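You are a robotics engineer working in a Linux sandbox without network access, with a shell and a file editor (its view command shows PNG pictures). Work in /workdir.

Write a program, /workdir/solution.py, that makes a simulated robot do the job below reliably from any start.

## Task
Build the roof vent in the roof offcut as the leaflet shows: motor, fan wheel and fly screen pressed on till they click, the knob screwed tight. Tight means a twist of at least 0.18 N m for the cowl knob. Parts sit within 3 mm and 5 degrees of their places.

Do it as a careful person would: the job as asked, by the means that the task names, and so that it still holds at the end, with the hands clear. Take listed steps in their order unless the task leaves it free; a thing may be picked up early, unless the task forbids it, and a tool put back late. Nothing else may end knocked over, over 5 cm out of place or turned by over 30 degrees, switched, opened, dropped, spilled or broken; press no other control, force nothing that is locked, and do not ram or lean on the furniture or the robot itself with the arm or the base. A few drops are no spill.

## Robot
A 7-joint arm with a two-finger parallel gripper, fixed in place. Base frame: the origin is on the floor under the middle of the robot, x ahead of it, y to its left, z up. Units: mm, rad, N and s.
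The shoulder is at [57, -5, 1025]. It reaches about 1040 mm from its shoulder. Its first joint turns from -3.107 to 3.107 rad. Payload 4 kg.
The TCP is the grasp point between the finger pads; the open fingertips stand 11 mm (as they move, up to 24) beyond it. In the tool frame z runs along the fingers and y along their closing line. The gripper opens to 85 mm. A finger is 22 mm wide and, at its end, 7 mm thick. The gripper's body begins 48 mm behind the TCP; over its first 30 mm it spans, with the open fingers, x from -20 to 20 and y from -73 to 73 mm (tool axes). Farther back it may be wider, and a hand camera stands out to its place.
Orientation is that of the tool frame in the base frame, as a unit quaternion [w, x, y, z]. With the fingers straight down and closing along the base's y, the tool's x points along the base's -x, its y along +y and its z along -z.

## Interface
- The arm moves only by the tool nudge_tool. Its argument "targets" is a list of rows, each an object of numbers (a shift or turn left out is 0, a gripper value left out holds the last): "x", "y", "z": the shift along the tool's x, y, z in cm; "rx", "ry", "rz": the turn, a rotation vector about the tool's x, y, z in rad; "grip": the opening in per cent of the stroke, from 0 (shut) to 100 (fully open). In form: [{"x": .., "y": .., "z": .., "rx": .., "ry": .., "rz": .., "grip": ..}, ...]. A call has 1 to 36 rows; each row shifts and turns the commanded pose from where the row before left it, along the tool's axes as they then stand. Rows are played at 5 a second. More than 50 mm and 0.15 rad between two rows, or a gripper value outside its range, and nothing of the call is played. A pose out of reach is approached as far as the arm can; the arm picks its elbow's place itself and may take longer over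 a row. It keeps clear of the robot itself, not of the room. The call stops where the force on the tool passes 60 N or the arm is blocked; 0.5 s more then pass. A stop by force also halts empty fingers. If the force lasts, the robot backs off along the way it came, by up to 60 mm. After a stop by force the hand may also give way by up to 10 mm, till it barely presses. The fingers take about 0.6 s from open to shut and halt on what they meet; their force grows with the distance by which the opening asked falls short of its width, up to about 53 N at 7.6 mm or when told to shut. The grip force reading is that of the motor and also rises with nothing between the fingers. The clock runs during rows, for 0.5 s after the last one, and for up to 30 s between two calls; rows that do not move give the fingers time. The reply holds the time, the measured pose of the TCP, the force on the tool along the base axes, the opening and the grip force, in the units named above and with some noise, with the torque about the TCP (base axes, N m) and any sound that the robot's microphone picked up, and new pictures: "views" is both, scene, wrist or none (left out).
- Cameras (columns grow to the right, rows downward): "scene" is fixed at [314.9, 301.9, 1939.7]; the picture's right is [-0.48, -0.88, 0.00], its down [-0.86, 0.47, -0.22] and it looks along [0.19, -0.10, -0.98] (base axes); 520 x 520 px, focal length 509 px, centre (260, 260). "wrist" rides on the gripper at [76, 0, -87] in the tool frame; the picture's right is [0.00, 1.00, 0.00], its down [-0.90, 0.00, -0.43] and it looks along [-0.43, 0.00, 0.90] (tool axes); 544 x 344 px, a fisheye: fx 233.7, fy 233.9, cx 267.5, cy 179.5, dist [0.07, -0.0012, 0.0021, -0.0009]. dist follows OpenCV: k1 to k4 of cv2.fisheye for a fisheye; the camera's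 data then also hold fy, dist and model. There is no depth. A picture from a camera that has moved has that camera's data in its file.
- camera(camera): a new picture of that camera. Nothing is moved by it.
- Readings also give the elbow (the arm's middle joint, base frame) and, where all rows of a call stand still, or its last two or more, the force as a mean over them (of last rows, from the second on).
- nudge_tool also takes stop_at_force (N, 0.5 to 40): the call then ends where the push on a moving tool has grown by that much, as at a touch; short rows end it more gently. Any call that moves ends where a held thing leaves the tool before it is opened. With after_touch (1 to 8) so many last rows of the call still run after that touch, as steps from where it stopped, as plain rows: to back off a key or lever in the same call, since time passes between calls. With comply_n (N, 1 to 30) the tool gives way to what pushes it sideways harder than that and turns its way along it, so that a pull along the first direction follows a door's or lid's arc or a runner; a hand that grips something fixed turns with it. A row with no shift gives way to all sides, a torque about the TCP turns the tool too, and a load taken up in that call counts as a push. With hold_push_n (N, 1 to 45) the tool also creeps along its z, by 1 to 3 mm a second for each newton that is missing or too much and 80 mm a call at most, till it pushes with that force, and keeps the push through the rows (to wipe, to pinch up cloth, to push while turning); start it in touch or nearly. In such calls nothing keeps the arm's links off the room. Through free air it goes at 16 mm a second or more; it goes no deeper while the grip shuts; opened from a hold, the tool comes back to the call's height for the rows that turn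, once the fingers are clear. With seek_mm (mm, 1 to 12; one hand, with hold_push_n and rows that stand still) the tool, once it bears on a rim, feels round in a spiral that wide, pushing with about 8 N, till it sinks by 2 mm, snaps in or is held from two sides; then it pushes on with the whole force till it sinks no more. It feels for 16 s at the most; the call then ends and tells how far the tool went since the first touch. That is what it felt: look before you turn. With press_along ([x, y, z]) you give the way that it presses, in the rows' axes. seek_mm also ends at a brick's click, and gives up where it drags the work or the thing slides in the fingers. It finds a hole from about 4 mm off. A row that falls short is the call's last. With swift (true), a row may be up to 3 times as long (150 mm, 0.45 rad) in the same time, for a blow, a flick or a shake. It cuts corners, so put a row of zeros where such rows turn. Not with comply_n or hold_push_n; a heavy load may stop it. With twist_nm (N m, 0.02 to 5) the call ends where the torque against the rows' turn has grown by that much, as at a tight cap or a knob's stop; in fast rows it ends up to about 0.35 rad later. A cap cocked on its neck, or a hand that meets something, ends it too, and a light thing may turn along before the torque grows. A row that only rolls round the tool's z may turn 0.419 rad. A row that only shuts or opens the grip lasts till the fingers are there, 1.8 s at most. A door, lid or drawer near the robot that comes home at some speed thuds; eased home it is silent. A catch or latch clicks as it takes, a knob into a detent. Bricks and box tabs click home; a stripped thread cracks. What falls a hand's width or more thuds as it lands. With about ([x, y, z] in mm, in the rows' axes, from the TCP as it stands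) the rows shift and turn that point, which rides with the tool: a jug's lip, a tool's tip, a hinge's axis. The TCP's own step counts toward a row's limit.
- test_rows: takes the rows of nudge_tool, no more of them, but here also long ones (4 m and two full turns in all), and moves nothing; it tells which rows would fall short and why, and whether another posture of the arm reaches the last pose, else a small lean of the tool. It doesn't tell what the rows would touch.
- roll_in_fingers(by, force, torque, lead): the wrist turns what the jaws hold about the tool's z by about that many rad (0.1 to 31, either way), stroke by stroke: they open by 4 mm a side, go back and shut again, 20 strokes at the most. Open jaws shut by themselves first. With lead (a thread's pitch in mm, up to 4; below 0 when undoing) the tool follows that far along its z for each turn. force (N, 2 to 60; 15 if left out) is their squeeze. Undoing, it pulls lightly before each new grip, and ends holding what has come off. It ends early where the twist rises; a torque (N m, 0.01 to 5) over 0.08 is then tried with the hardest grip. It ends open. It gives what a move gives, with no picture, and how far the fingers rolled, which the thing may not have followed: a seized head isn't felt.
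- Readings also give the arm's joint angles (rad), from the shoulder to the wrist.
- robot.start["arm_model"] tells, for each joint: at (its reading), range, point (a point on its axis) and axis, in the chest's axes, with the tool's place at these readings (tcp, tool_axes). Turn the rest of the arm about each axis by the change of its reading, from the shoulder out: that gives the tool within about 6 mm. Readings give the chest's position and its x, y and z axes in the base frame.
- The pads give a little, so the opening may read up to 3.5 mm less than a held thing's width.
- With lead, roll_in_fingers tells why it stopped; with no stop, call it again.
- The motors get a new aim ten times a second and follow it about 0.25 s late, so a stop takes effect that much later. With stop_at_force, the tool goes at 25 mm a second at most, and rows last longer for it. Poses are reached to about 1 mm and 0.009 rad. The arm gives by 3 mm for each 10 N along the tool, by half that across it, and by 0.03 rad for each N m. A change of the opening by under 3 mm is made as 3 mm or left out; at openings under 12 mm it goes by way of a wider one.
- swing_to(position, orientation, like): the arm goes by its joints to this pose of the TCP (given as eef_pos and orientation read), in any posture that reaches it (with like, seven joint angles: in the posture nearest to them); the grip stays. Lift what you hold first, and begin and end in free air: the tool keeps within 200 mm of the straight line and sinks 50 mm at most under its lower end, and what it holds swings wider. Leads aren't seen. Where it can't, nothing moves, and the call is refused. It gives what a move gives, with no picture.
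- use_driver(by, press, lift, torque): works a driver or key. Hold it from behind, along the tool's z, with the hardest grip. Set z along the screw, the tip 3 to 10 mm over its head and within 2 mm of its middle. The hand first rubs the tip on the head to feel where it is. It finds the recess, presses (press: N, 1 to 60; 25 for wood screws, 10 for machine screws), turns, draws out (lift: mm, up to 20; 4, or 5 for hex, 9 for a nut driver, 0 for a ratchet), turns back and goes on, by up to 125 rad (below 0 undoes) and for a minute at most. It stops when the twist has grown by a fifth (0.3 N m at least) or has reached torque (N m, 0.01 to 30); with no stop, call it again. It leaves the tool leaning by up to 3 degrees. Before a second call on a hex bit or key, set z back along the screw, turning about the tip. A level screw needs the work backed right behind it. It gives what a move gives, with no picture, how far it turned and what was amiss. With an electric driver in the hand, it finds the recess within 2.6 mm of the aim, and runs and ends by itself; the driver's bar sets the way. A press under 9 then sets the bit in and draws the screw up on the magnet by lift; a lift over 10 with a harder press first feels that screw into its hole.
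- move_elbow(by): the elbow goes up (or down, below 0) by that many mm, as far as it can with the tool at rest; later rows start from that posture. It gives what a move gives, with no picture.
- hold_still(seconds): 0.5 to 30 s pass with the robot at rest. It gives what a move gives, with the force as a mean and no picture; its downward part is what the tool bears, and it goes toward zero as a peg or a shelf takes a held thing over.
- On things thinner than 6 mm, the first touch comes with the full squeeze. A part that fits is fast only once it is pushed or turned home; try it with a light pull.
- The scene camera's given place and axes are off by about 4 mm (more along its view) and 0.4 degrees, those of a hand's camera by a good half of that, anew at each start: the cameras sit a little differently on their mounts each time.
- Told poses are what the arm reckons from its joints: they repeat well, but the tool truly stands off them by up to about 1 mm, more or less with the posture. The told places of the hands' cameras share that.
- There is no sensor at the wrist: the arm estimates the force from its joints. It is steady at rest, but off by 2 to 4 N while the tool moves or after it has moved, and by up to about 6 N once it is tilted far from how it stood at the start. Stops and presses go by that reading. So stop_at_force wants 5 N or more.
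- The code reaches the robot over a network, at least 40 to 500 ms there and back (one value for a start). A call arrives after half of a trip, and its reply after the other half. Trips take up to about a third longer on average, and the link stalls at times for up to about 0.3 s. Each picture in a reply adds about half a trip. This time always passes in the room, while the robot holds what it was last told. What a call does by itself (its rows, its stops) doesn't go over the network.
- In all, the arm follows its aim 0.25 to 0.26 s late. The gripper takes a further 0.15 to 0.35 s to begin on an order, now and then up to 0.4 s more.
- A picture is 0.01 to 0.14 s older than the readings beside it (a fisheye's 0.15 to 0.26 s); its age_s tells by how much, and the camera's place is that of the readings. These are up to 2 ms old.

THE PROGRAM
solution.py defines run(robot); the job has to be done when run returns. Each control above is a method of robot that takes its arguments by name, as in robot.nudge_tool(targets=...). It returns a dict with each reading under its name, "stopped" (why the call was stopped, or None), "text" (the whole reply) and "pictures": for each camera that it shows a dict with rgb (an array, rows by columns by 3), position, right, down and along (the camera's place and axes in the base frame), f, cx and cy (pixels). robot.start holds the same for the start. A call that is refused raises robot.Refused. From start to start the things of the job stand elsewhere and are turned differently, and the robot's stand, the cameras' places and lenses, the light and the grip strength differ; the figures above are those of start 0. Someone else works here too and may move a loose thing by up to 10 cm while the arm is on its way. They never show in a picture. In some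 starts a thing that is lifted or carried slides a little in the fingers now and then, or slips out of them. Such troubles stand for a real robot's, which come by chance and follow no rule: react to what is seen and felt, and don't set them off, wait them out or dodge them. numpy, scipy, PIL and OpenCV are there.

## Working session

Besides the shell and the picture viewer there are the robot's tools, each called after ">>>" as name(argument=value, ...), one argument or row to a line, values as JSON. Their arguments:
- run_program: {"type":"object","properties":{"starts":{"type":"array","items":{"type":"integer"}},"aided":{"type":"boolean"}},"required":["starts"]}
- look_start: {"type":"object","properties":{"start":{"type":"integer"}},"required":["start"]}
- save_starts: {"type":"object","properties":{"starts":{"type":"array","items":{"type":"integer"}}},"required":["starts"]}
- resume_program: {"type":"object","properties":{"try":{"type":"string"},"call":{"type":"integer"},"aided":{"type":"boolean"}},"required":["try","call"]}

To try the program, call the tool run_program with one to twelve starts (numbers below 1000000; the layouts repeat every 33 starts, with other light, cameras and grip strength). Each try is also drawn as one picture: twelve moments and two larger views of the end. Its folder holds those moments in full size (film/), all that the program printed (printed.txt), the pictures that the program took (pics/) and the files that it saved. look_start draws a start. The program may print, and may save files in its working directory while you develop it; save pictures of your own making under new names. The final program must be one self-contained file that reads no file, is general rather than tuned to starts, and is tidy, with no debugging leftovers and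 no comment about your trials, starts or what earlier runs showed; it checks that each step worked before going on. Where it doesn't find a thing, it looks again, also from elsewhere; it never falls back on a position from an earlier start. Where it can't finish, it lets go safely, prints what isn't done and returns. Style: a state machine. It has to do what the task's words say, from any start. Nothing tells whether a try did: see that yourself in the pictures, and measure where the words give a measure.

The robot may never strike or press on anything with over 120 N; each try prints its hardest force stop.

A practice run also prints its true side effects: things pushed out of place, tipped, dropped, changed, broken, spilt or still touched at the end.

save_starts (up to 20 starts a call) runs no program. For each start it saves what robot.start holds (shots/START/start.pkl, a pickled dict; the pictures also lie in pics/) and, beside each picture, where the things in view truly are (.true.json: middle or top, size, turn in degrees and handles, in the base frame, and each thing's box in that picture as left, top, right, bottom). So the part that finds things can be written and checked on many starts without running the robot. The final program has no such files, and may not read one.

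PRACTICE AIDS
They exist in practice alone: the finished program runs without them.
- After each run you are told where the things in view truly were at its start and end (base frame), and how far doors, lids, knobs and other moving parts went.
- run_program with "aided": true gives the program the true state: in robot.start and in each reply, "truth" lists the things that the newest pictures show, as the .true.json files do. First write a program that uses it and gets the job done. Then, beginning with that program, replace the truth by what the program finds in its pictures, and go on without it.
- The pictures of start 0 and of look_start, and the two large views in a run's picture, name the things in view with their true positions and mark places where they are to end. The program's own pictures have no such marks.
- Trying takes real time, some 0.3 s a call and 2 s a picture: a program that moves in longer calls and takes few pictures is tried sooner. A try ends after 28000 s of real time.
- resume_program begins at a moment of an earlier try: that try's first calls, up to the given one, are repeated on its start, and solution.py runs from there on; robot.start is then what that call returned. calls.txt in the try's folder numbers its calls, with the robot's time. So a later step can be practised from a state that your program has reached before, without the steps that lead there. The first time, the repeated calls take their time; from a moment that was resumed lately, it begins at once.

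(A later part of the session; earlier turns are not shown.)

View /tmp/m0.png

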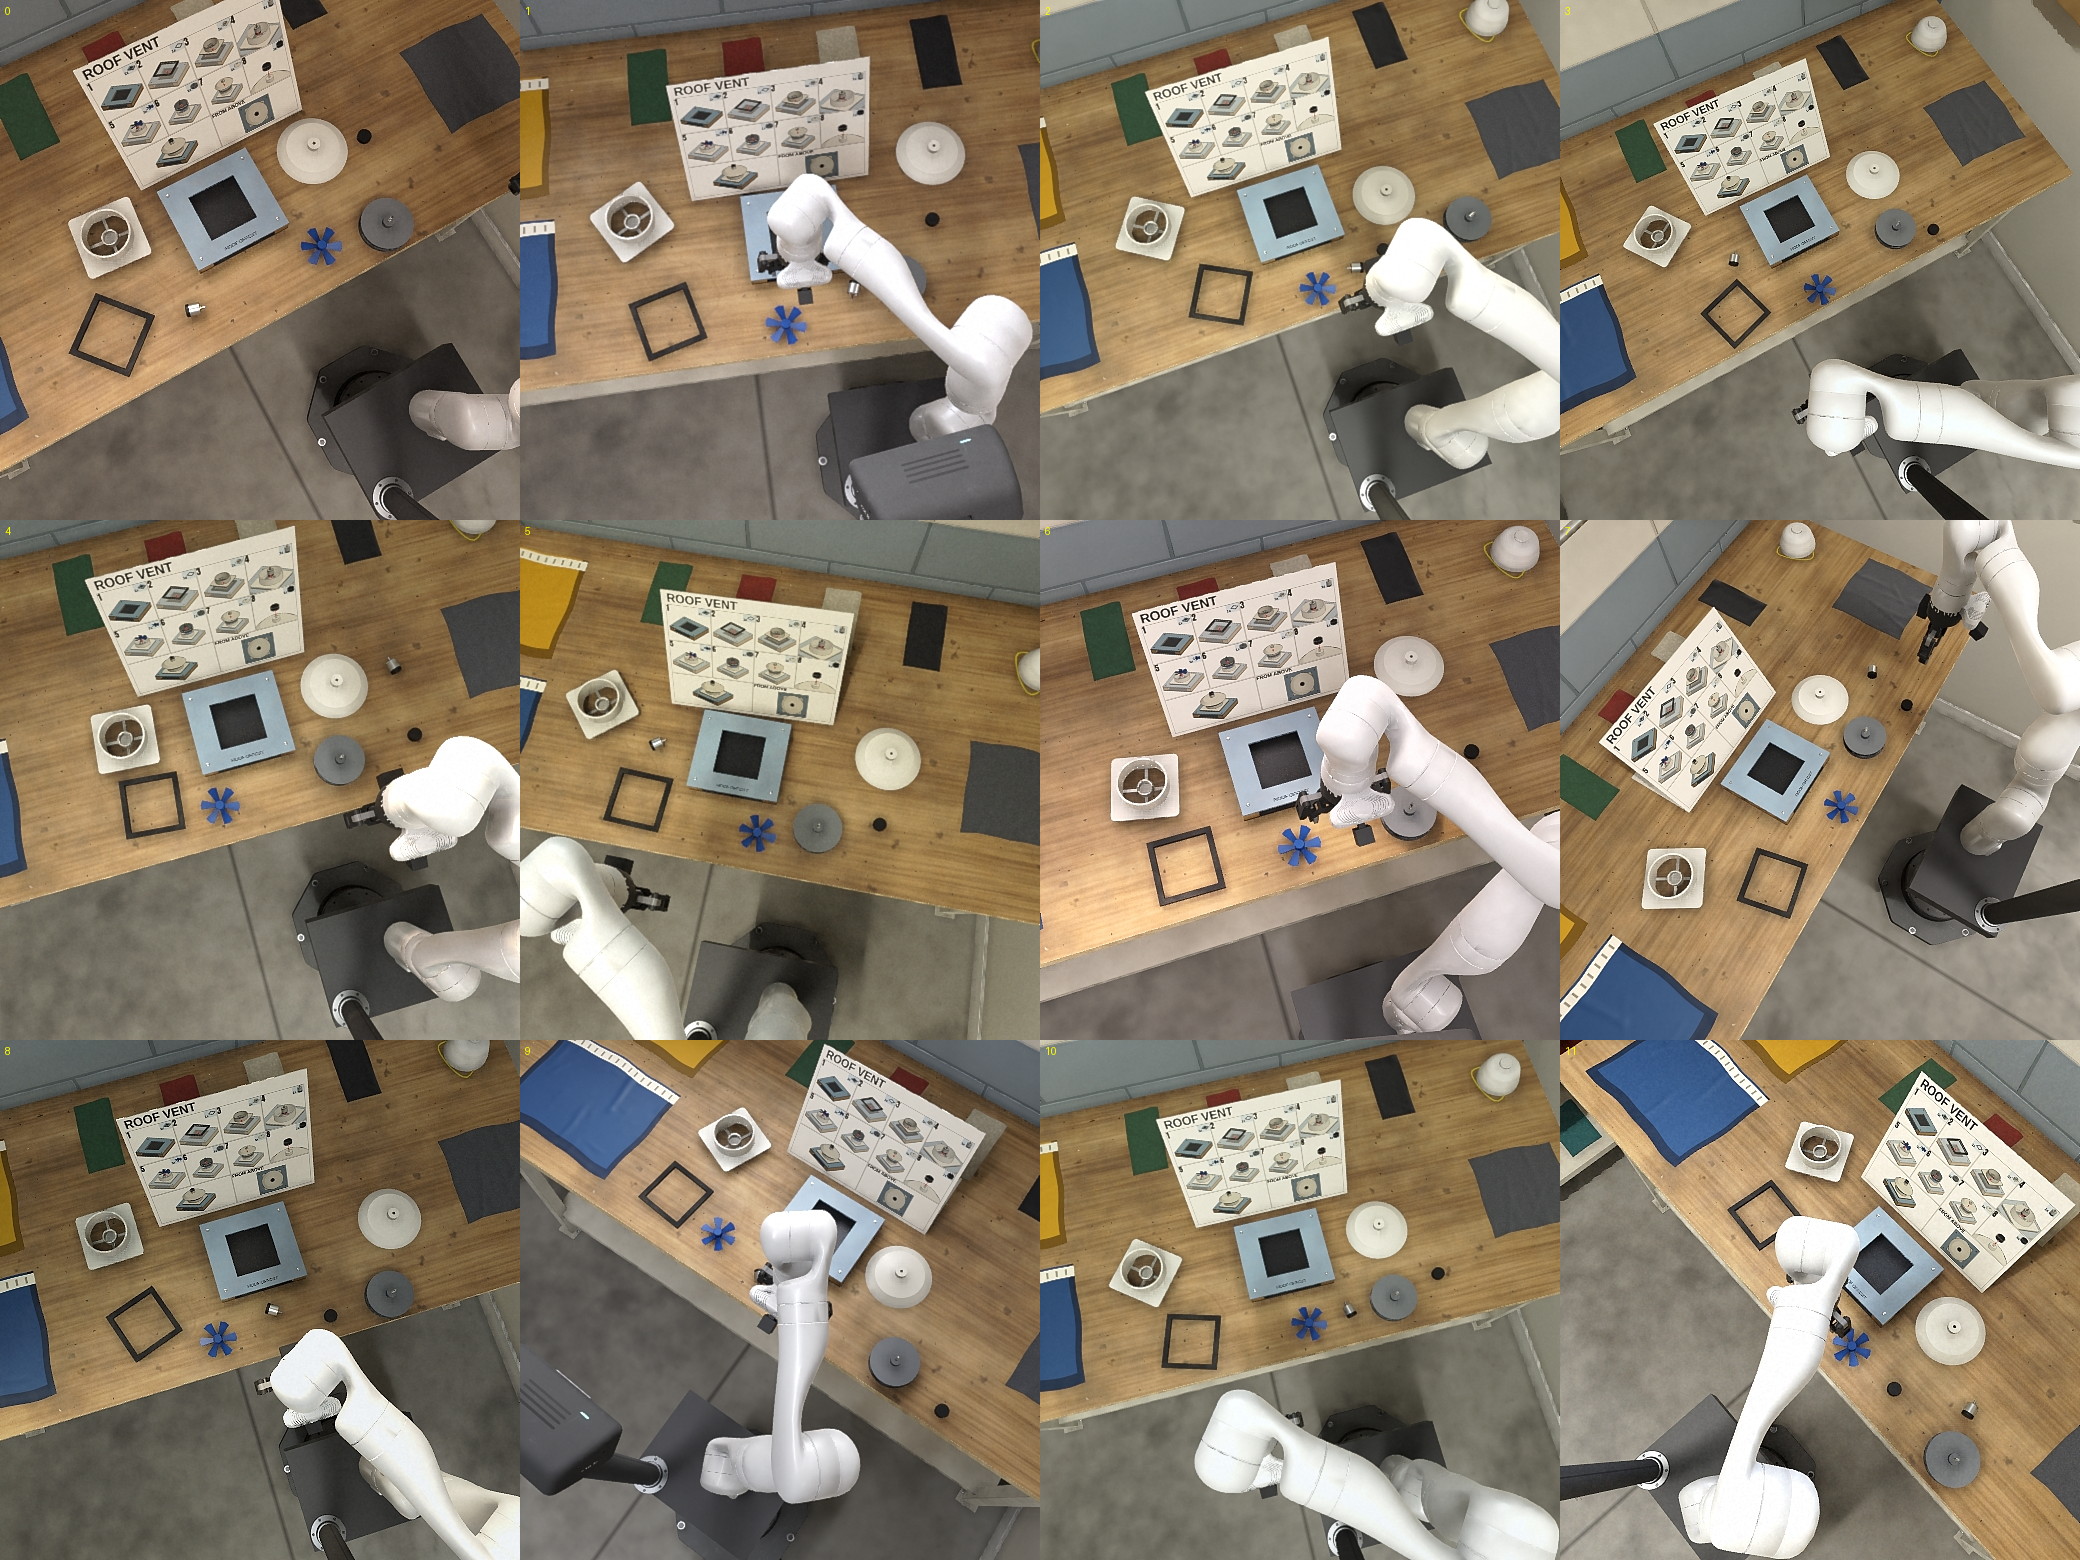

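View /tmp/m2.png

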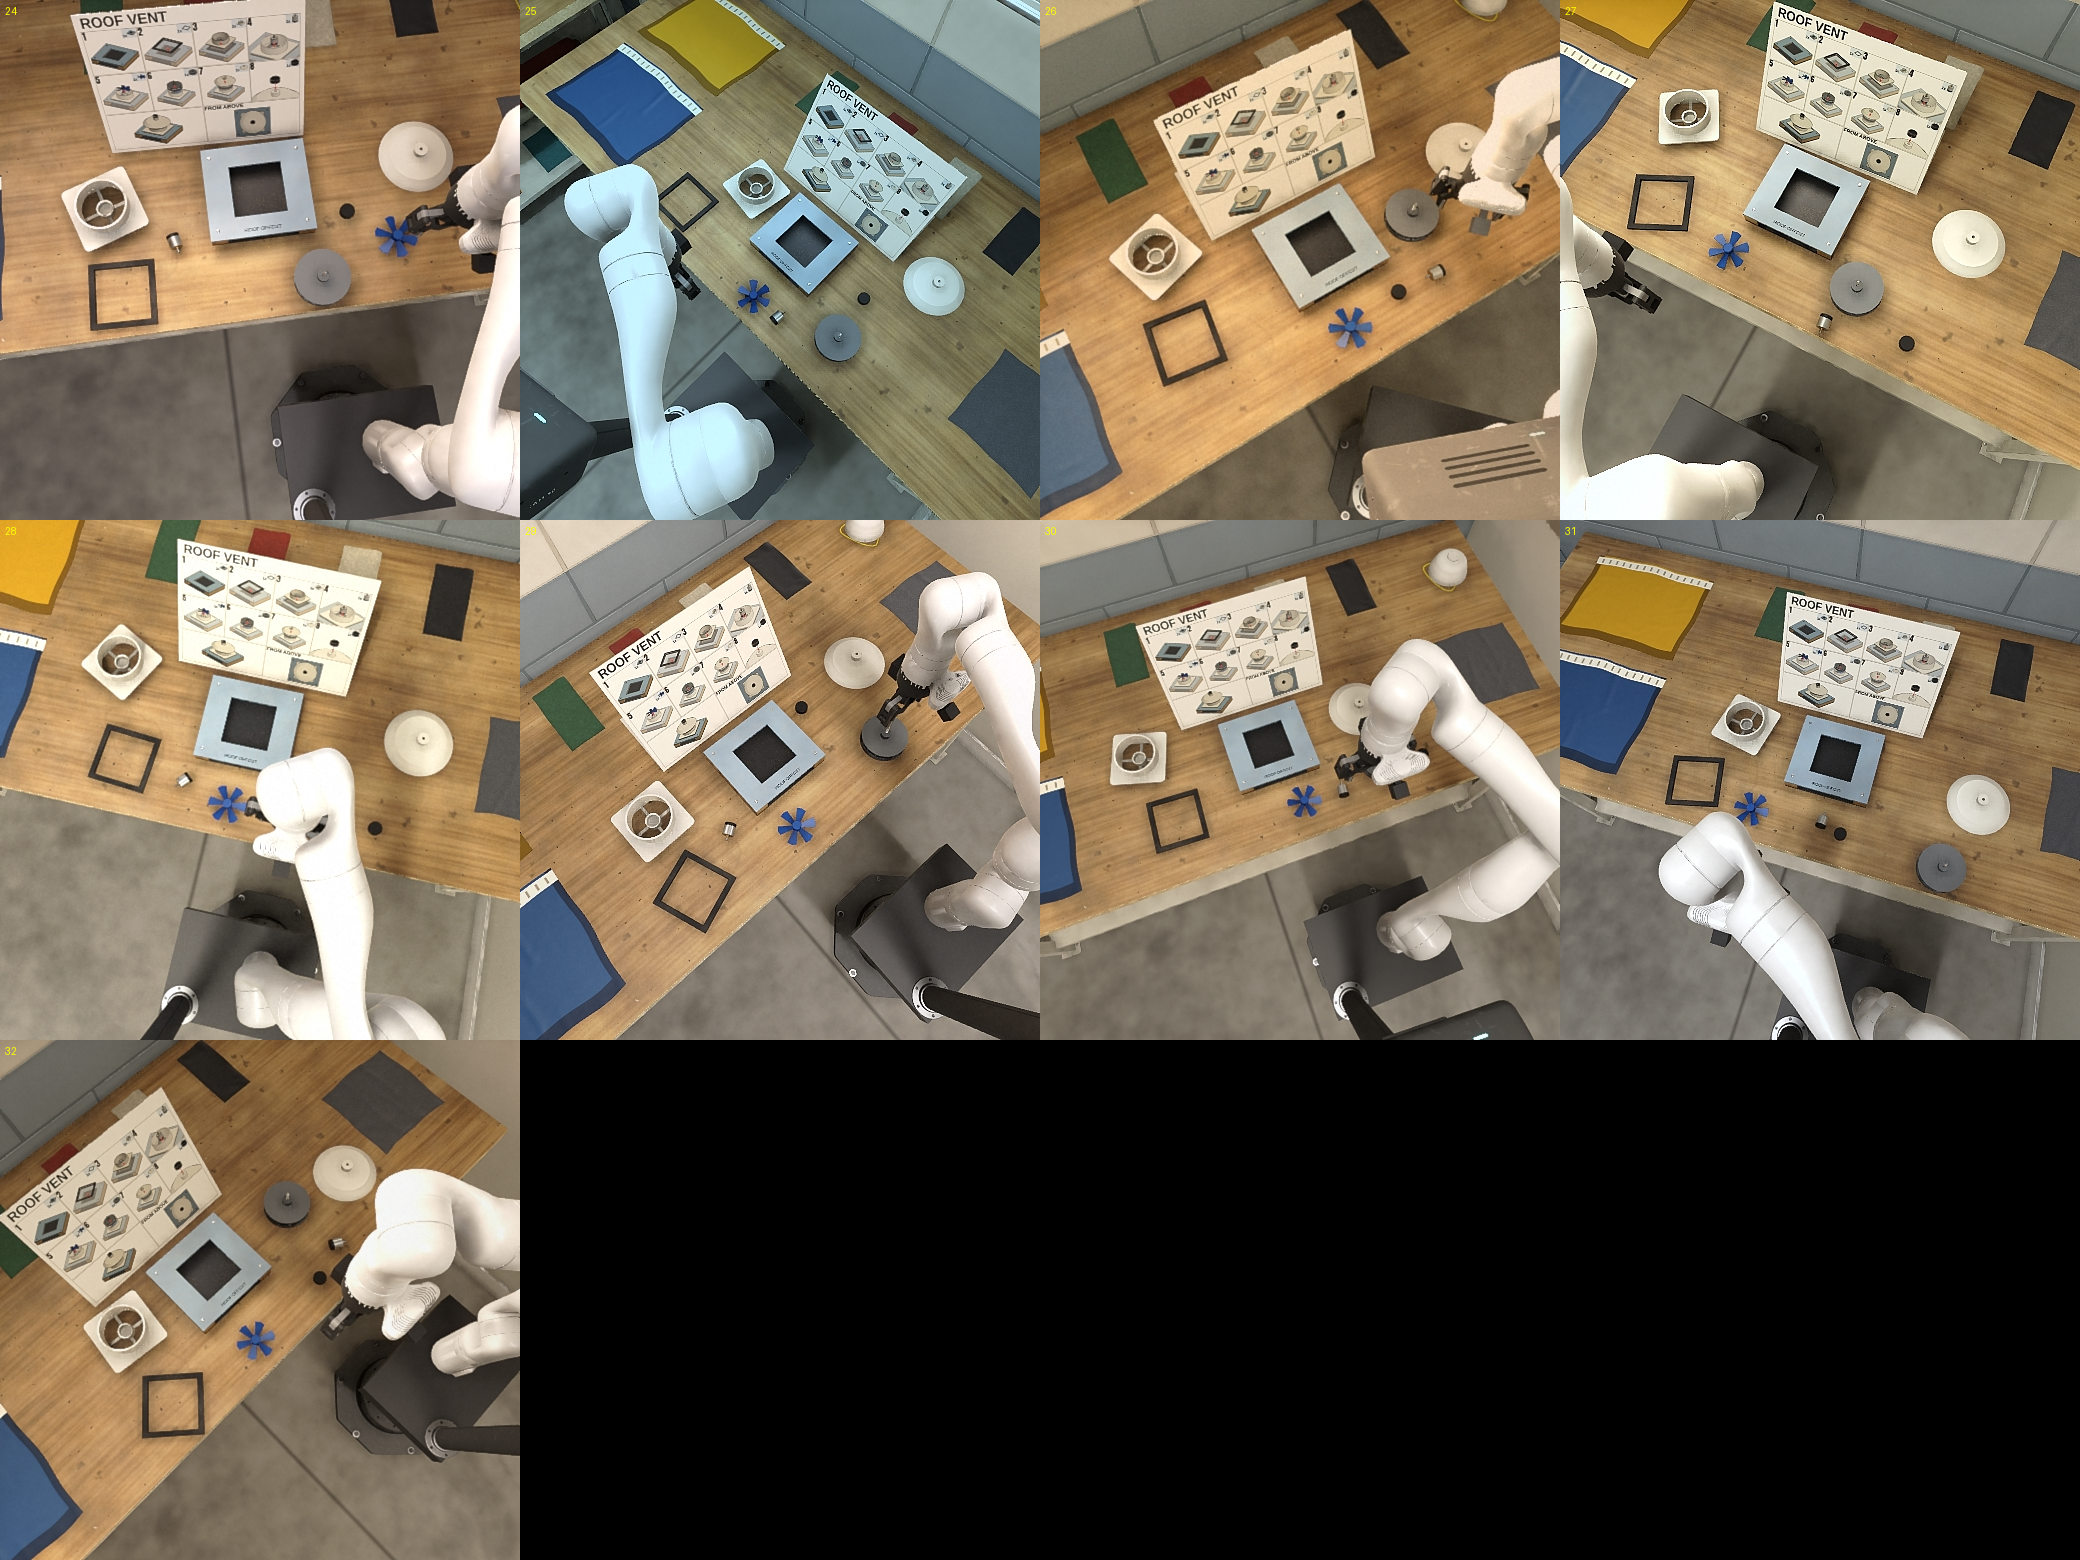

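```bash
cd /workdir; python3 -c "
import json
for s in (1,26):
  for c in ('scene','wrist'):
    t=json.load(open(f'shots/{s}/pics/000_{c}.true.json'))
    for x in t['things']: print(s,c,x)
" | grep -E "offcut|leaflet"; python3 -c "
import json,collections
n=collections.Counter()
for s in range(33):
  for c in ('scene','wrist'):
    t=json.load(open(f'/workdir/shots/{s}/pics/000_{c}.true.json'))
    for x in t['things']: n[(x['name'],tuple(x['size']))]+=1
print(n)"
```

```text
1 scene {'name': 'roof offcut', 'centre': [515.0, 250.0, 870.0], 'size': [220.0, 200.0, 40.0], 'yaw': -90.0, 'tilt': 0, 'foot_top_z': [850.0, 890.0], 'box': [220, 185, 325, 285]}
1 scene {'name': 'vent leaflet', 'centre': [735.0, 266.0, 983.0], 'size': [420.0, 193.0, 265.0], 'yaw': -89.0, 'tilt': 0, 'foot_top_z': [850.0, 1115.0], 'box': [146, 57, 350, 201]}
1 wrist {'name': 'roof offcut', 'centre': [515.0, 250.0, 870.0], 'size': [220.0, 200.0, 40.0], 'yaw': -90.0, 'tilt': 0, 'foot_top_z': [850.0, 890.0], 'box': [179, 154, 334, 265]}
1 wrist {'name': 'vent leaflet', 'centre': [735.0, 266.0, 983.0], 'size': [420.0, 193.0, 265.0], 'yaw': -89.0, 'tilt': 0, 'foot_top_z': [850.0, 1115.0], 'box': [130, 253, 376, 379]}
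26 scene {'name': 'roof offcut', 'centre': [400.0, 399.0, 870.0], 'size': [220.0, 200.0, 40.0], 'yaw': -45.0, 'tilt': 0, 'foot_top_z': [850.0, 890.0], 'box': [212, 183, 350, 313]}
26 wrist {'name': 'roof offcut', 'centre': [400.0, 399.0, 870.0], 'size': [220.0, 200.0, 40.0], 'yaw': -45.0, 'tilt': 0, 'foot_top_z': [850.0, 890.0], 'box': [321, -1, 491, 201]}
Counter({('square seal', (138.0, 138.0, 8.0)): 66, ('vent body', (144.0, 144.0, 52.0)): 66, ('vent cowl', (164.0, 164.0, 41.0)): 66, ('fan motor', (28.0, 28.0, 42.0)): 66, ('fan wheel', (92.0, 86.0, 22.0)): 66, ('fly screen', (116.0, 116.0, 72.0)): 66, ('cowl knob', (32.0, 32.0, 19.0)): 66, ('roof offcut', (220.0, 200.0, 40.0)): 38, ('vent leaflet', (420.0, 193.0, 265.0)): 2})
```

```bash
mkdir -p /workdir/dev; cd /workdir; cat > dev/base.py <<'EOF'
import math, pickle
import numpy as np, cv2
from scipy.spatial.transform import Rotation as Rot

def quat_R(q): return Rot.from_quat([q[1],q[2],q[3],q[0]]).as_matrix()
def R_quat(R):
    q=Rot.from_matrix(R).as_quat(); return [float(q[3]),float(q[0]),float(q[1]),float(q[2])]
def Rz(a): return Rot.from_rotvec([0,0,a]).as_matrix()
def down(yaw,pitch=0.0,roll=0.0):
    """yaw 0: camera on the -x side. pitch>0: fingers lean toward the heading."""
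    return Rz(yaw)@Rot.from_rotvec([0,-pitch,0]).as_matrix()@Rot.from_rotvec([roll,0,0]).as_matrix()@np.diag([-1.,1,-1])
class Arm:
    def __init__(s,robot):
        s.r=robot; s.take(robot.start); s.n=0
    def take(s,d):
        s.d=d; s.p=np.array(d['eef_pos'],float); s.R=quat_R(d['orientation']); return d
    def rows(s,p,R,step=45,ang=0.14,p0=None,R0=None,grip=None):
        p0=s.p if p0 is None else p0; R0=s.R if R0 is None else R0
        d=np.asarray(p,float)-p0; rv=Rot.from_matrix(R0.T@R).as_rotvec()
        n=max(1,math.ceil(np.linalg.norm(d)/step),math.ceil(np.linalg.norm(rv)/ang))
        out=[]
        for i in range(n):
            Ri=R0@Rot.from_rotvec(rv*i/n).as_matrix(); e=Ri.T@d/n/10
            row=dict(x=float(e[0]),y=float(e[1]),z=float(e[2]),rx=float(rv[0]/n),ry=float(rv[1]/n),rz=float(rv[2]/n))
            if grip is not None: row['grip']=float(grip)
            out.append(row)
        return out
    def go(s,p,R=None,step=45,ang=0.14,grip=None,still=0,**kw):
        R=s.R if R is None else R
        rows=s.rows(p,R,step,ang,grip=grip)+[{'x':0.0}]*still
        while len(rows)>36:
            s.take(s.r.nudge_tool(targets=rows[:36],**{k:v for k,v in kw.items() if k!='views'})); rows=rows[36:]
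        return s.take(s.r.nudge_tool(targets=rows,**kw))
    def nudge(s,rows,**kw): return s.take(s.r.nudge_tool(targets=rows,**kw))
    def grip(s,mm,**kw): return s.nudge([{'grip':float(np.clip(mm/85*100,0,100))}],**kw)
    def shot(s,name,cam='wrist'):
        d=s.r.camera(camera=cam); pic=d['pictures'][cam]
        pickle.dump(dict(pic=pic,p=s.p,R=s.R,truth=d.get('truth'),gap=s.d['finger_gap']),open(f'{name}.pkl','wb'))
        return pic
    def log(s,tag=''):
        d=s.d; print(tag,'t',d['t'],'p',d['eef_pos'],'F',d['force'],'T',d['wrist_torque'],'gap',d['finger_gap'],'gf',d['gripper_force'],'q',d['joint angles'],'stop',d['stopped'])
CAM=np.array([76.,0,-87]); LOOK=np.array([-0.43,0,0.90])/np.hypot(.43,.9)
def look_pose(target,dist,R): return np.asarray(target,float)-R@(CAM+LOOK*dist)
def truth(d):
    t=d['truth']; t=t['things'] if isinstance(t,dict) else t
    return {x['name'].split()[-1]:x for x in t}
EOF
cat > dev/ex1.py <<'EOF'
def run(robot):
    a=Arm(robot); print(robot.start['truth']); T=truth(robot.start)
    T['offcut']=dict(centre=[665,200,870])
    a.go([a.p[0],a.p[1],1150])
    for name in ['screen','knob','cowl','wheel','motor','seal','body','offcut']:
        c=np.array(T[name]['centre'],float); top=T[name].get('foot_top_z',[0,890])[1]
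        for i,(yaw,pitch) in enumerate([(0,0),(0,-0.44),(1.2,0),(-1.2,0),(0,0.5)]):
            if name=='offcut' and i in(1,2,3): pitch=0
            R=down(yaw,pitch)
            dist=165 if name in('screen','cowl','seal','body','offcut') else 150
            p=look_pose([c[0],c[1],top],dist,R)
            p[2]=max(p[2],top+35)
            if i==0: a.go([p[0],p[1],1050],R)
            else: a.go([a.p[0],a.p[1],top+90])
            a.go([p[0],p[1],top+90],R)
            a.go(p,R,still=2); a.log(f'{name}{i} {p.round(1)}')
            a.shot(f'{name}{i}')
        a.go([a.p[0],a.p[1],1050])
    print(a.d['text']); print(a.d.keys())
    R=down(0,0.7); a.go([650,210,1060],R,still=2); a.shot('leaf0')
EOF
cat dev/base.py dev/ex1.py > solution.py
```

```text
(no output)
```

>>> run_program(
  starts=[0],
  aided=true,
)

```text
start 0: the program ran to its end; ended at 201 s after 171 calls; force stops 0; side effects: none; picture: runs/003_start0/film.png
truly, at the start (base frame, mm): square seal middle [538.0, 534.0, 854.0], turned -139.0 degrees; vent body middle [730.0, 446.0, 876.0], turned -4.0 degrees; vent cowl middle [700.0, -50.0, 870.0], turned -90.0 degrees; fan motor middle [500.0, 353.0, 864.0], turned -106.0 degrees; fan wheel middle [492.0, 48.0, 861.0], turned -179.0 degrees; fly screen middle [464.0, -100.0, 886.0], turned 158.0 degrees; cowl knob middle [670.0, -170.0, 859.0], turned 87.0 degrees
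truly, at the end (base frame, mm): square seal middle [538.0, 534.0, 854.0], turned -139.0 degrees; vent body middle [730.0, 446.0, 876.0], turned -4.0 degrees; vent cowl middle [700.0, -50.0, 870.0], turned -90.0 degrees; fan motor middle [500.0, 353.0, 864.0], turned -106.0 degrees; fan wheel middle [492.0, 48.0, 861.0], turned -179.0 degrees; fly screen middle [464.0, -100.0, 886.0], turned 158.0 degrees; cowl knob middle [670.0, -170.0, 859.0], turned 87.0 degrees; roof offcut middle [665.0, 200.0, 870.0], turned -90.0 degrees; vent leaflet middle [897.0, 130.0, 983.0], turned -90.0 degrees
065] stop None
body0 [734.9 446.  963.9] t 160.3 p [527.1, 527.2, 953.3] F [-2.2, -0.6, -1.5] T [0.01, -0.32, 0.1] gap 85.3 gf 0.1 q [1.243, 1.272, 1.827, 0.738, -1.515, 1.754, -3.063] stop None
body1 [760.8 446.  955.9] t 163.4 p [527.9, 525.6, 958.5] F [-1.2, -0.6, -0.9] T [-0.03, -0.21, 0.07] gap 85.3 gf 0.1 q [1.239, 1.258, 1.808, 0.73, -1.492, 1.752, -3.065] stop None
body2 [731.8 450.5 963.9] t 167.1 p [595.4, 498.8, 971.6] F [-1.2, 0.4, -0.5] T [-0.07, -0.12, 0.07] gap 85.3 gf 0.0 q [0.846, 1.204, 1.648, 0.129, -1.559, 1.805, -3.07] stop None
body3 [731.8 441.5 963.9] t 170.4 p [596.8, 494.5, 976.6] F [-1.4, -0.9, -0.1] T [0.09, -0.17, 0.12] gap 85.3 gf 0.1 q [0.885, 1.199, 1.655, 0.223, -1.532, 1.801, -3.067] stop None
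body4 [704.6 446.  958.6] t 173.6 p [624.6, 480.8, 983.3] F [-0.6, -0.4, -0.7] T [0.15, -0.1, -0.01] gap 85.3 gf 0.1 q [1.002, 1.234, 1.841, 0.518, -1.597, 1.73, -3.058] stop None
offcut0 [669.9 200.  951.9] t 179.2 p [670.2, 199.4, 952.3] F [-0.4, 0.4, -0.5] T [0.05, 0.08, 0.07] gap 85.3 gf 0.1 q [0.686, 1.19, 1.618, 0.775, -1.321, 1.874, -3.009] stop None
offcut1 [669.9 200.  951.9] t 183.0 p [669.6, 199.9, 952.3] F [-0.5, 0.2, -0.8] T [0.13, 0.04, 0.25] gap 85.3 gf 0.0 q [0.693, 1.192, 1.627, 0.792, -1.33, 1.871, -2.998] stop None
offcut2 [666.8 204.5 951.9] t 187.9 p [666.6, 204.4, 952.0] F [-1.5, -0.1, -0.3] T [0.19, -0.08, 0.01] gap 85.3 gf 0.1 q [0.698, 1.119, 1.415, 0.803, -1.136, 1.775, -1.831] stop None
offcut3 [666.8 195.5 951.9] t 192.9 p [666.4, 200.7, 978.8] F [-0.9, -1.1, -1.0] T [0.09, -0.01, 0.14] gap 85.3 gf 0.0 q [0.665, 1.243, 1.899, 0.738, -1.578, 2.028, -3.061] stop None
offcut4 [639.6 200.  946.6] t 197.0 p [639.6, 200.3, 946.1] F [-1.7, -0.9, 0.8] T [0.11, -0.1, 0.18] gap 85.3 gf 0.0 q [1.138, 1.33, 1.941, 1.646, -1.564, 1.494, -2.578] stop None
t: 198.7
eef_pos: [639.2, 200.8, 1050.4]
orientation: [0.245, -0.001, 0.969, -0.002]
force: [-2.7, 1.1, -0.8]
wrist_torque: [0.0, -0.35, -0.08]
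finger_gap: 85.3
gripper_force: 0.1
joint angles: [1.108, 1.171, 2.039, 1.447, -1.424, 1.609, -2.672]
elbow: [246.8, 341.9, 1182.9]
joints allow a turn about the tool's z of: [0.349, -6.283]
chest position: [-0.1, -0.1, 1024.8]
chest axes: [[1.0, 0.0, 0.0], [0.0, 1.0, 0.0], [0.0, 0.0, 1.0]]
dict_keys(['stopped', 'text', 't', 'eef_pos', 'orientation', 'force', 'wrist_torque', 'finger_gap', 'gripper_force', 'joint angles', 'elbow', "joints allow a turn about the tool's z of", 'chest position', 'chest axes', 'truth', 'pictures'])
```

```bash
cd /workdir; ls runs/003_start0 | head -70; cut -c1-260 runs/003_start0/printed.txt | head -40; head -20 runs/003_start0/calls.txt | cut -c1-200
```

```text
body0.pkl
body1.pkl
body2.pkl
body3.pkl
body4.pkl
calls.txt
cowl0.pkl
cowl1.pkl
cowl2.pkl
cowl3.pkl
cowl4.pkl
film
film.png
knob0.pkl
knob1.pkl
knob2.pkl
knob3.pkl
knob4.pkl
leaf0.pkl
motor0.pkl
motor1.pkl
motor2.pkl
motor3.pkl
motor4.pkl
offcut0.pkl
offcut1.pkl
offcut2.pkl
offcut3.pkl
offcut4.pkl
pics
printed.txt
screen0.pkl
screen1.pkl
screen2.pkl
screen3.pkl
screen4.pkl
seal0.pkl
seal1.pkl
seal2.pkl
seal3.pkl
seal4.pkl
solution.py
wheel0.pkl
wheel1.pkl
wheel2.pkl
wheel3.pkl
wheel4.pkl
[{'name': 'square seal', 'centre': [538.0, 534.0, 854.0], 'size': [138.0, 138.0, 8.0], 'yaw': -139.0, 'tilt': 0, 'foot_top_z': [850.0, 858.0]}, {'name': 'vent body', 'centre': [730.0, 446.0, 876.0], 'size': [144.0, 144.0, 52.0], 'yaw': -4.0, 'tilt': 0, 'foot_t
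screen0 [ 468.9 -100.   983.9] t 6.7 p [468.8, -100.3, 984.6] F [-1.6, 0.1, -0.4] T [0.09, -0.25, 0.29] gap 85.3 gf 0.1 q [-0.161, 0.323, 0.113, 1.674, -0.04, 1.147, -2.864] stop None
screen1 [ 494.8 -100.   975.9] t 10.8 p [495.2, -99.7, 975.2] F [-0.8, -0.1, -2.4] T [0.14, 0.08, 0.14] gap 85.3 gf 0.0 q [-0.117, 0.707, 0.115, 1.152, 0.024, 1.714, -2.922] stop None
screen2 [465.8 -95.5 983.9] t 16.2 p [466.6, -95.1, 983.9] F [-0.6, -0.4, -0.3] T [0.11, 0.07, 0.21] gap 85.3 gf 0.1 q [-0.351, 0.325, -0.157, 1.679, 0.054, 1.14, -1.765] stop None
screen3 [ 465.8 -104.5  983.9] t 24.9 p [466.1, -103.4, 984.3] F [-0.1, -0.2, -0.6] T [0.03, 0.09, 0.22] gap 85.3 gf 0.0 q [0.572, 1.073, 1.939, 1.702, -1.007, 1.824, -3.051] stop None
screen4 [ 438.6 -100.   978.6] t 30.1 p [439.3, -100.7, 978.4] F [-1.4, -0.6, 0.3] T [0.14, -0.04, 0.24] gap 85.3 gf 0.2 q [0.84, 0.719, 1.997, 2.258, -1.194, 1.292, -1.511] stop None
knob0 [ 681.3 -170.   917.3] t 36.6 p [681.5, -169.8, 917.2] F [-0.5, -0.4, 0.2] T [0.23, -0.07, 0.12] gap 85.3 gf 0.2 q [0.122, 1.176, 1.445, 0.852, -1.192, 1.738, -2.4] stop None
knob1 [ 700.8 -170.   907.9] t 41.0 p [686.7, -169.0, 957.0] F [-0.2, 0.2, -0.3] T [-0.06, 0.06, 0.2] gap 85.3 gf 0.2 q [-0.222, 1.216, 1.012, 0.045, -0.951, 2.053, -2.861] stop None
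knob2 [ 674.1 -159.4  917.3] t 47.7 p [673.1, -159.2, 916.8] F [-1.2, 0.1, -0.4] T [0.12, -0.25, 0.15] gap 85.3 gf 0.0 q [0.051, 0.974, 0.848, 0.911, -0.668, 1.484, -1.354] stop None
knob3 [ 674.1 -180.6  917.3] t 54.1 p [672.9, -174.9, 957.9] F [-1.0, -0.4, -0.8] T [0.08, -0.12, 0.12] gap 85.3 gf 0.0 q [0.093, 1.269, 1.873, 0.803, -1.553, 1.995, -3.06] stop None
knob4 [ 656.8 -170.   916.9] t 58.4 p [656.9, -170.4, 916.4] F [-2.5, -1.1, -0.6] T [0.34, -0.35, 0.09] gap 85.3 gf 0.0 q [0.37, 1.253, 1.751, 1.672, -1.723, 1.592, -1.827] stop None
cowl0 [704.9 -50.  952.9] t 66.1 p [706.3, -49.7, 952.9] F [-1.1, -0.4, -0.8] T [0.12, -0.07, 0.14] gap 85.3 gf 0.1 q [0.271, 1.171, 1.545, 0.73, -1.274, 1.852, -2.649] stop None
cowl1 [730.8 -50.  944.9] t 70.5 p [710.9, -48.3, 979.6] F [-1.1, -1.2, -0.9] T [0.34, -0.13, -0.04] gap 85.3 gf 0.1 q [-0.045, 1.182, 1.175, 0.044, -1.154, 2.053, -3.058] stop None
cowl2 [701.8 -45.5 952.9] t 75.4 p [702.2, -45.0, 953.0] F [-1.1, 0.5, -0.7] T [0.03, -0.23, 0.18] gap 85.3 gf 0.1 q [0.251, 1.037, 1.119, 0.766, -0.888, 1.677, -1.515] stop None
cowl3 [701.8 -54.5 952.9] t 81.2 p [701.3, -50.8, 980.7] F [-1.8, 0.3, -0.6] T [0.13, -0.32, 0.16] gap 85.3 gf 0.1 q [0.257, 1.197, 1.763, 0.698, -1.468, 1.976, -3.056] stop None
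cowl4 [674.6 -50.  947.6] t 85.5 p [674.8, -49.7, 947.6] F [-2.0, 0.3, 0.5] T [-0.11, -0.1, 0.17] gap 85.3 gf 0.0 q [0.651, 1.157, 1.744, 1.669, -1.58, 1.449, -2.058] stop None
wheel0 [503.3  48.  920.3] t 91.4 p [503.4, 48.0, 920.8] F [-1.3, -0.2, -1.1] T [0.23, -0.11, 0.21] gap 85.3 gf 0.0 q [0.92, 1.009, 1.646, 1.735, -1.005, 1.541, -2.311] stop None
wheel1 [522.8  48.  910.9] t 95.7 p [523.4, 48.1, 911.2] F [0.3, -0.3, -1.7] T [0.19, 0.23, 0.1] gap 85.3 gf 0.1 q [0.579, 1.082, 1.272, 1.182, -0.792, 1.89, -2.611] stop None
wheel2 [496.1  58.6 920.3] t 101.2 p [495.5, 58.6, 920.7] F [0.1, 0.0, -0.6] T [0.19, 0.11, 0.24] gap 85.3 gf 0.0 q [0.819, 0.616, 1.072, 1.752, -0.592, 1.138, -1.501] stop None
wheel3 [496.1  37.4 920.3] t 107.5 p [495.0, 38.2, 960.6] F [-1.5, 0.2, -0.1] T [0.17, -0.09, 0.2] gap 85.3 gf 0.1 q [0.801, 1.302, 2.11, 1.696, -1.201, 2.047, -3.058] stop None
wheel4 [478.8  48.  919.9] t 112.2 p [478.3, 47.4, 919.4] F [-2.4, -0.4, 0.4] T [0.12, -0.31, 0.27] gap 85.3 gf 0.0 q [1.124, 1.208, 2.063, 2.311, -1.456, 1.52, -1.85] stop None
motor0 [511.3 353.  926.3] t 118.6 p [511.4, 352.5, 925.9] F [-1.0, -1.6, -0.6] T [0.33, 0.0, 0.13] gap 85.3 gf 0.1 q [1.21, 1.302, 1.862, 1.22, -1.4, 1.932, -3.061] stop None
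motor1 [530.8 353.  916.9] t 121.7 p [511.0, 348.6, 954.5] F [-1.4, -1.4, -2.0] T [0.39, -0.02, 0.19] gap 85.3 gf 0.0 q [1.159, 1.295, 1.946, 1.152, -1.456, 2.051, -3.063] stop None
motor2 [504.1 363.6 926.3] t 126.8 p [504.4, 362.9, 926.5] F [-0.8, 0.0, -0.8] T [0.12, -0.03, 0.04] gap 85.3 gf 0.1 q [1.244, 1.089, 1.485, 1.222, -1.089, 1.66, -1.965] stop None
motor3 [504.1 342.4 926.3] t 132.0 p [502.7, 351.8, 967.5] F [-1.4, -0.1, -0.7] T [0.11, -0.03, 0.04] gap 85.3 gf 0.0 q [1.199, 1.285, 1.979, 1.187, -1.442, 2.047, -3.061] stop None
motor4 [486.8 353.  925.9] t 136.1 p [487.0, 352.5, 925.5] F [-1.3, -0.2, 0.7] T [0.2, -0.07, 0.11] gap 85.3 gf 0.0 q [1.599, 1.473, 2.075, 1.768, -1.475, 1.552, -2.925] stop None
seal0 [542.9 534.  919.9] t 140.9 p [495.3, 382.5, 1046.9] F [-0.7, 0.3, 0.1] T [0.17, 0.03, -0.08] gap 85.3 gf 0.1 q [1.41, 1.339, 2.318, 1.363, -1.489, 1.929, -3.06] stop None
seal1 [568.8 534.  911.9] t 144.2 p [499.5, 393.6, 946.8] F [-1.3, -1.0, 0.5] T [0.09, -0.25, 0.04] gap 85.3 gf 0.0 q [1.456, 1.431, 2.114, 1.463, -1.497, 1.772, -3.06] stop None
seal2 [539.8 538.5 919.9] t 149.3 p [535.2, 528.3, 937.5] F [-1.1, 0.3, -1.2] T [0.1, -0.19, 0.09] gap 85.3 gf 0.1 q [0.878, 1.248, 1.677, 0.042, -1.655, 1.868, -2.841] stop None
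seal3 [539.8 529.5 919.9] t 153.0 p [533.8, 525.7, 943.2] F [-0.3, 0.4, -0.4] T [0.1, -0.12, 0.08] gap 85.3 gf 0.1 q [0.974, 1.23, 1.546, 0.258, -1.452, 1.848, -3.04] stop None
seal4 [512.6 534.  914.6] t 156.6 p [525.6, 528.7, 947.1] F [-1.5, -1.3, -0.7] T [0.18, -0.15, 0.13] gap 85.3 gf 0.1 q [1.243, 1.293, 1.862, 0.744, -1.552, 1.766, -3.065] stop None
body0 [734.9 446.  963.9] t 160.3 p [527.1, 527.2, 953.3] F [-2.2, -0.6, -1.5] T [0.01, -0.32, 0.1] gap 85.3 gf 0.1 q [1.243, 1.272, 1.827, 0.738, -1.515, 1.754, -3.063] stop None
body1 [760.8 446.  955.9] t 163.4 p [527.9, 525.6, 958.5] F [-1.2, -0.6, -0.9] T [-0.03, -0.21, 0.07] gap 85.3 gf 0.1 q [1.239, 1.258, 1.808, 0.73, -1.492, 1.752, -3.065] stop None
body2 [731.8 450.5 963.9] t 167.1 p [595.4, 498.8, 971.6] F [-1.2, 0.4, -0.5] T [-0.07, -0.12, 0.07] gap 85.3 gf 0.0 q [0.846, 1.204, 1.648, 0.129, -1.559, 1.805, -3.07] stop None
body3 [731.8 441.5 963.9] t 170.4 p [596.8, 494.5, 976.6] F [-1.4, -0.9, -0.1] T [0.09, -0.17, 0.12] gap 85.3 gf 0.1 q [0.885, 1.199, 1.655, 0.223, -1.532, 1.801, -3.067] stop None
body4 [704.6 446.  958.6] t 173.6 p [624.6, 480.8, 983.3] F [-0.6, -0.4, -0.7] T [0.15, -0.1, -0.01] gap 85.3 gf 0.1 q [1.002, 1.234, 1.841, 0.518, -1.597, 1.73, -3.058] stop None
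offcut0 [669.9 200.  951.9] t 179.2 p [670.2, 199.4, 952.3] F [-0.4, 0.4, -0.5] T [0.05, 0.08, 0.07] gap 85.3 gf 0.1 q [0.686, 1.19, 1.618, 0.775, -1.321, 1.874, -3.009] stop None
offcut1 [669.9 200.  951.9] t 183.0 p [669.6, 199.9, 952.3] F [-0.5, 0.2, -0.8] T [0.13, 0.04, 0.25] gap 85.3 gf 0.0 q [0.693, 1.192, 1.627, 0.792, -1.33, 1.871, -2.998] stop None
offcut2 [666.8 204.5 951.9] t 187.9 p [666.6, 204.4, 952.0] F [-1.5, -0.1, -0.3] T [0.19, -0.08, 0.01] gap 85.3 gf 0.1 q [0.698, 1.119, 1.415, 0.803, -1.136, 1.775, -1.831] stop None
offcut3 [666.8 195.5 951.9] t 192.9 p [666.4, 200.7, 978.8] F [-0.9, -1.1, -1.0] T [0.09, -0.01, 0.14] gap 85.3 gf 0.0 q [0.665, 1.243, 1.899, 0.738, -1.578, 2.028, -3.061] stop None
1 1.3 s nudge_tool
2 3.8 s nudge_tool
3 5.4 s nudge_tool
4 6.7 s nudge_tool
5 6.9 s camera
6 8.0 s nudge_tool
7 9.5 s nudge_tool
8 10.8 s nudge_tool
9 11.0 s camera
10 12.1 s nudge_tool
11 14.9 s nudge_tool
12 16.2 s nudge_tool
13 16.4 s camera
14 17.3 s nudge_tool
15 22.8 s nudge_tool
16 24.9 s nudge_tool
17 25.0 s camera
18 26.0 s nudge_tool
19 28.8 s nudge_tool
20 30.1 s nudge_tool
```

View /workdir/runs/003_start0/film.png

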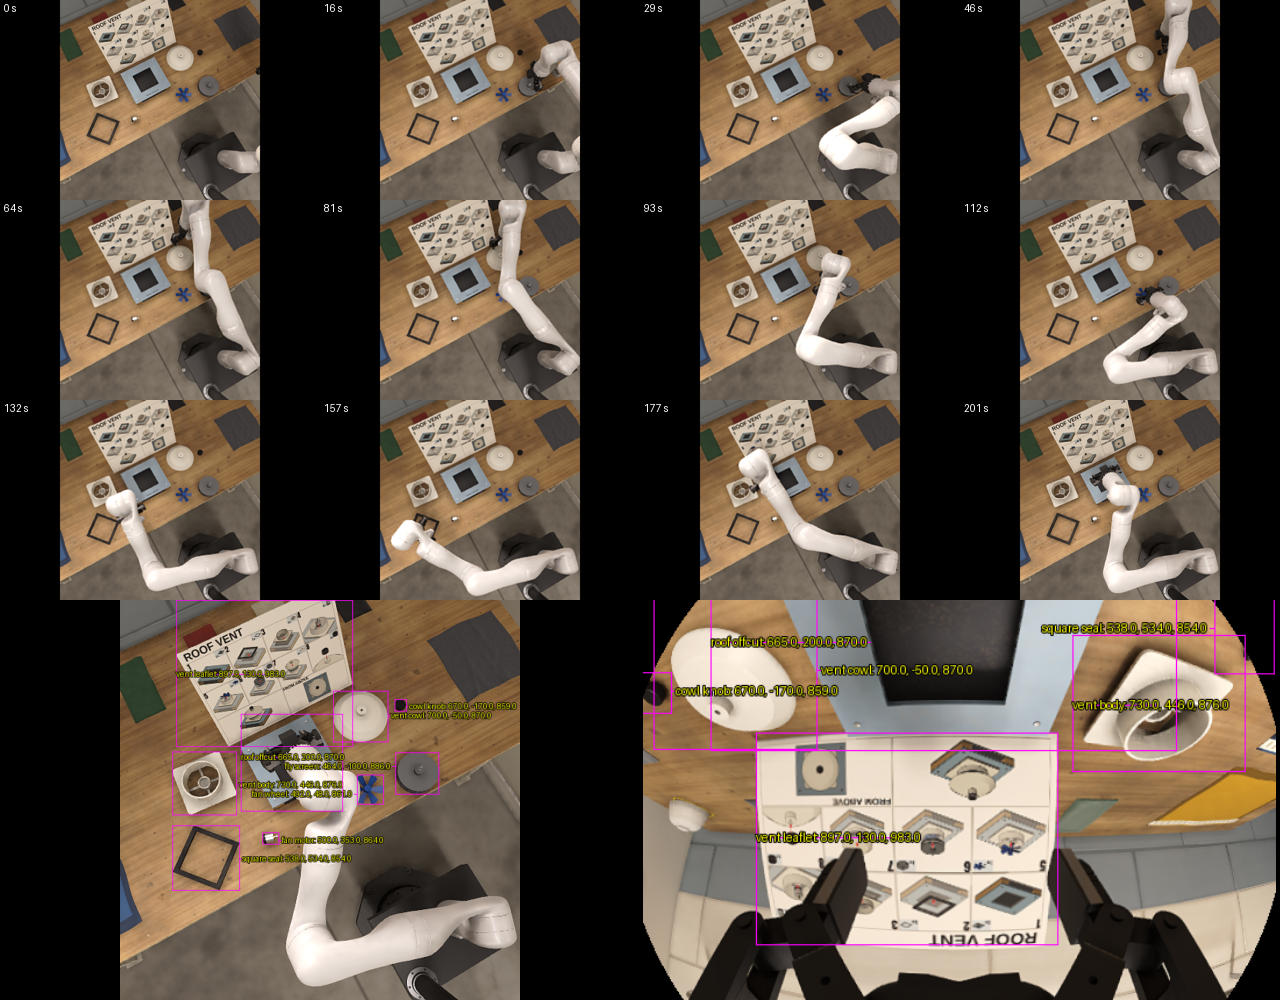

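```bash
cd /workdir; cat > dev/mont.py <<'EOF'
import sys,pickle,numpy as np,cv2
def mont(files,out,crop=None,scale=2,cols=3):
    ims=[]
    for f in files:
        if f.endswith('.pkl'):
            im=pickle.load(open(f,'rb'))['pic']['rgb'][:,:,::-1].copy()
        else: im=cv2.imread(f)
        if crop: im=im[crop[1]:crop[3],crop[0]:crop[2]]
        im=cv2.resize(im,None,fx=scale,fy=scale,interpolation=cv2.INTER_CUBIC)
        cv2.putText(im,f.split('/')[-1],(5,15),0,0.5,(0,255,255),1); ims.append(im)
    H=max(i.shape[0] for i in ims);W=max(i.shape[1] for i in ims)
    cols=min(cols,len(ims))
    M=np.zeros((H*((len(ims)+cols-1)//cols),W*cols,3),np.uint8)
    for k,i in enumerate(ims): M[k//cols*H:k//cols*H+i.shape[0],k%cols*W:k%cols*W+i.shape[1]]=i
    cv2.imwrite(out,M)
if __name__=='__main__':
    import argparse
    p=argparse.ArgumentParser();p.add_argument('f',nargs='+');p.add_argument('-c',default=None);p.add_argument('-s',type=float,default=2);p.add_argument('-n',type=int,default=3);p.add_argument('-o',default='/tmp/a.png')
    a=p.parse_args(); mont(a.f,a.o,[int(x) for x in a.c.split(',')] if a.c else None,a.s,a.n)
EOF
R=runs/003_start0; python3 dev/mont.py $R/screen[0124].pkl $R/cowl[04].pkl -c 130,50,410,310 -s 2; python3 dev/mont.py $R/wheel[014].pkl $R/motor[024].pkl $R/knob[024].pkl -c 187,100,347,260 -s 3 -o /tmp/b.png
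```

```text
(no output)
```

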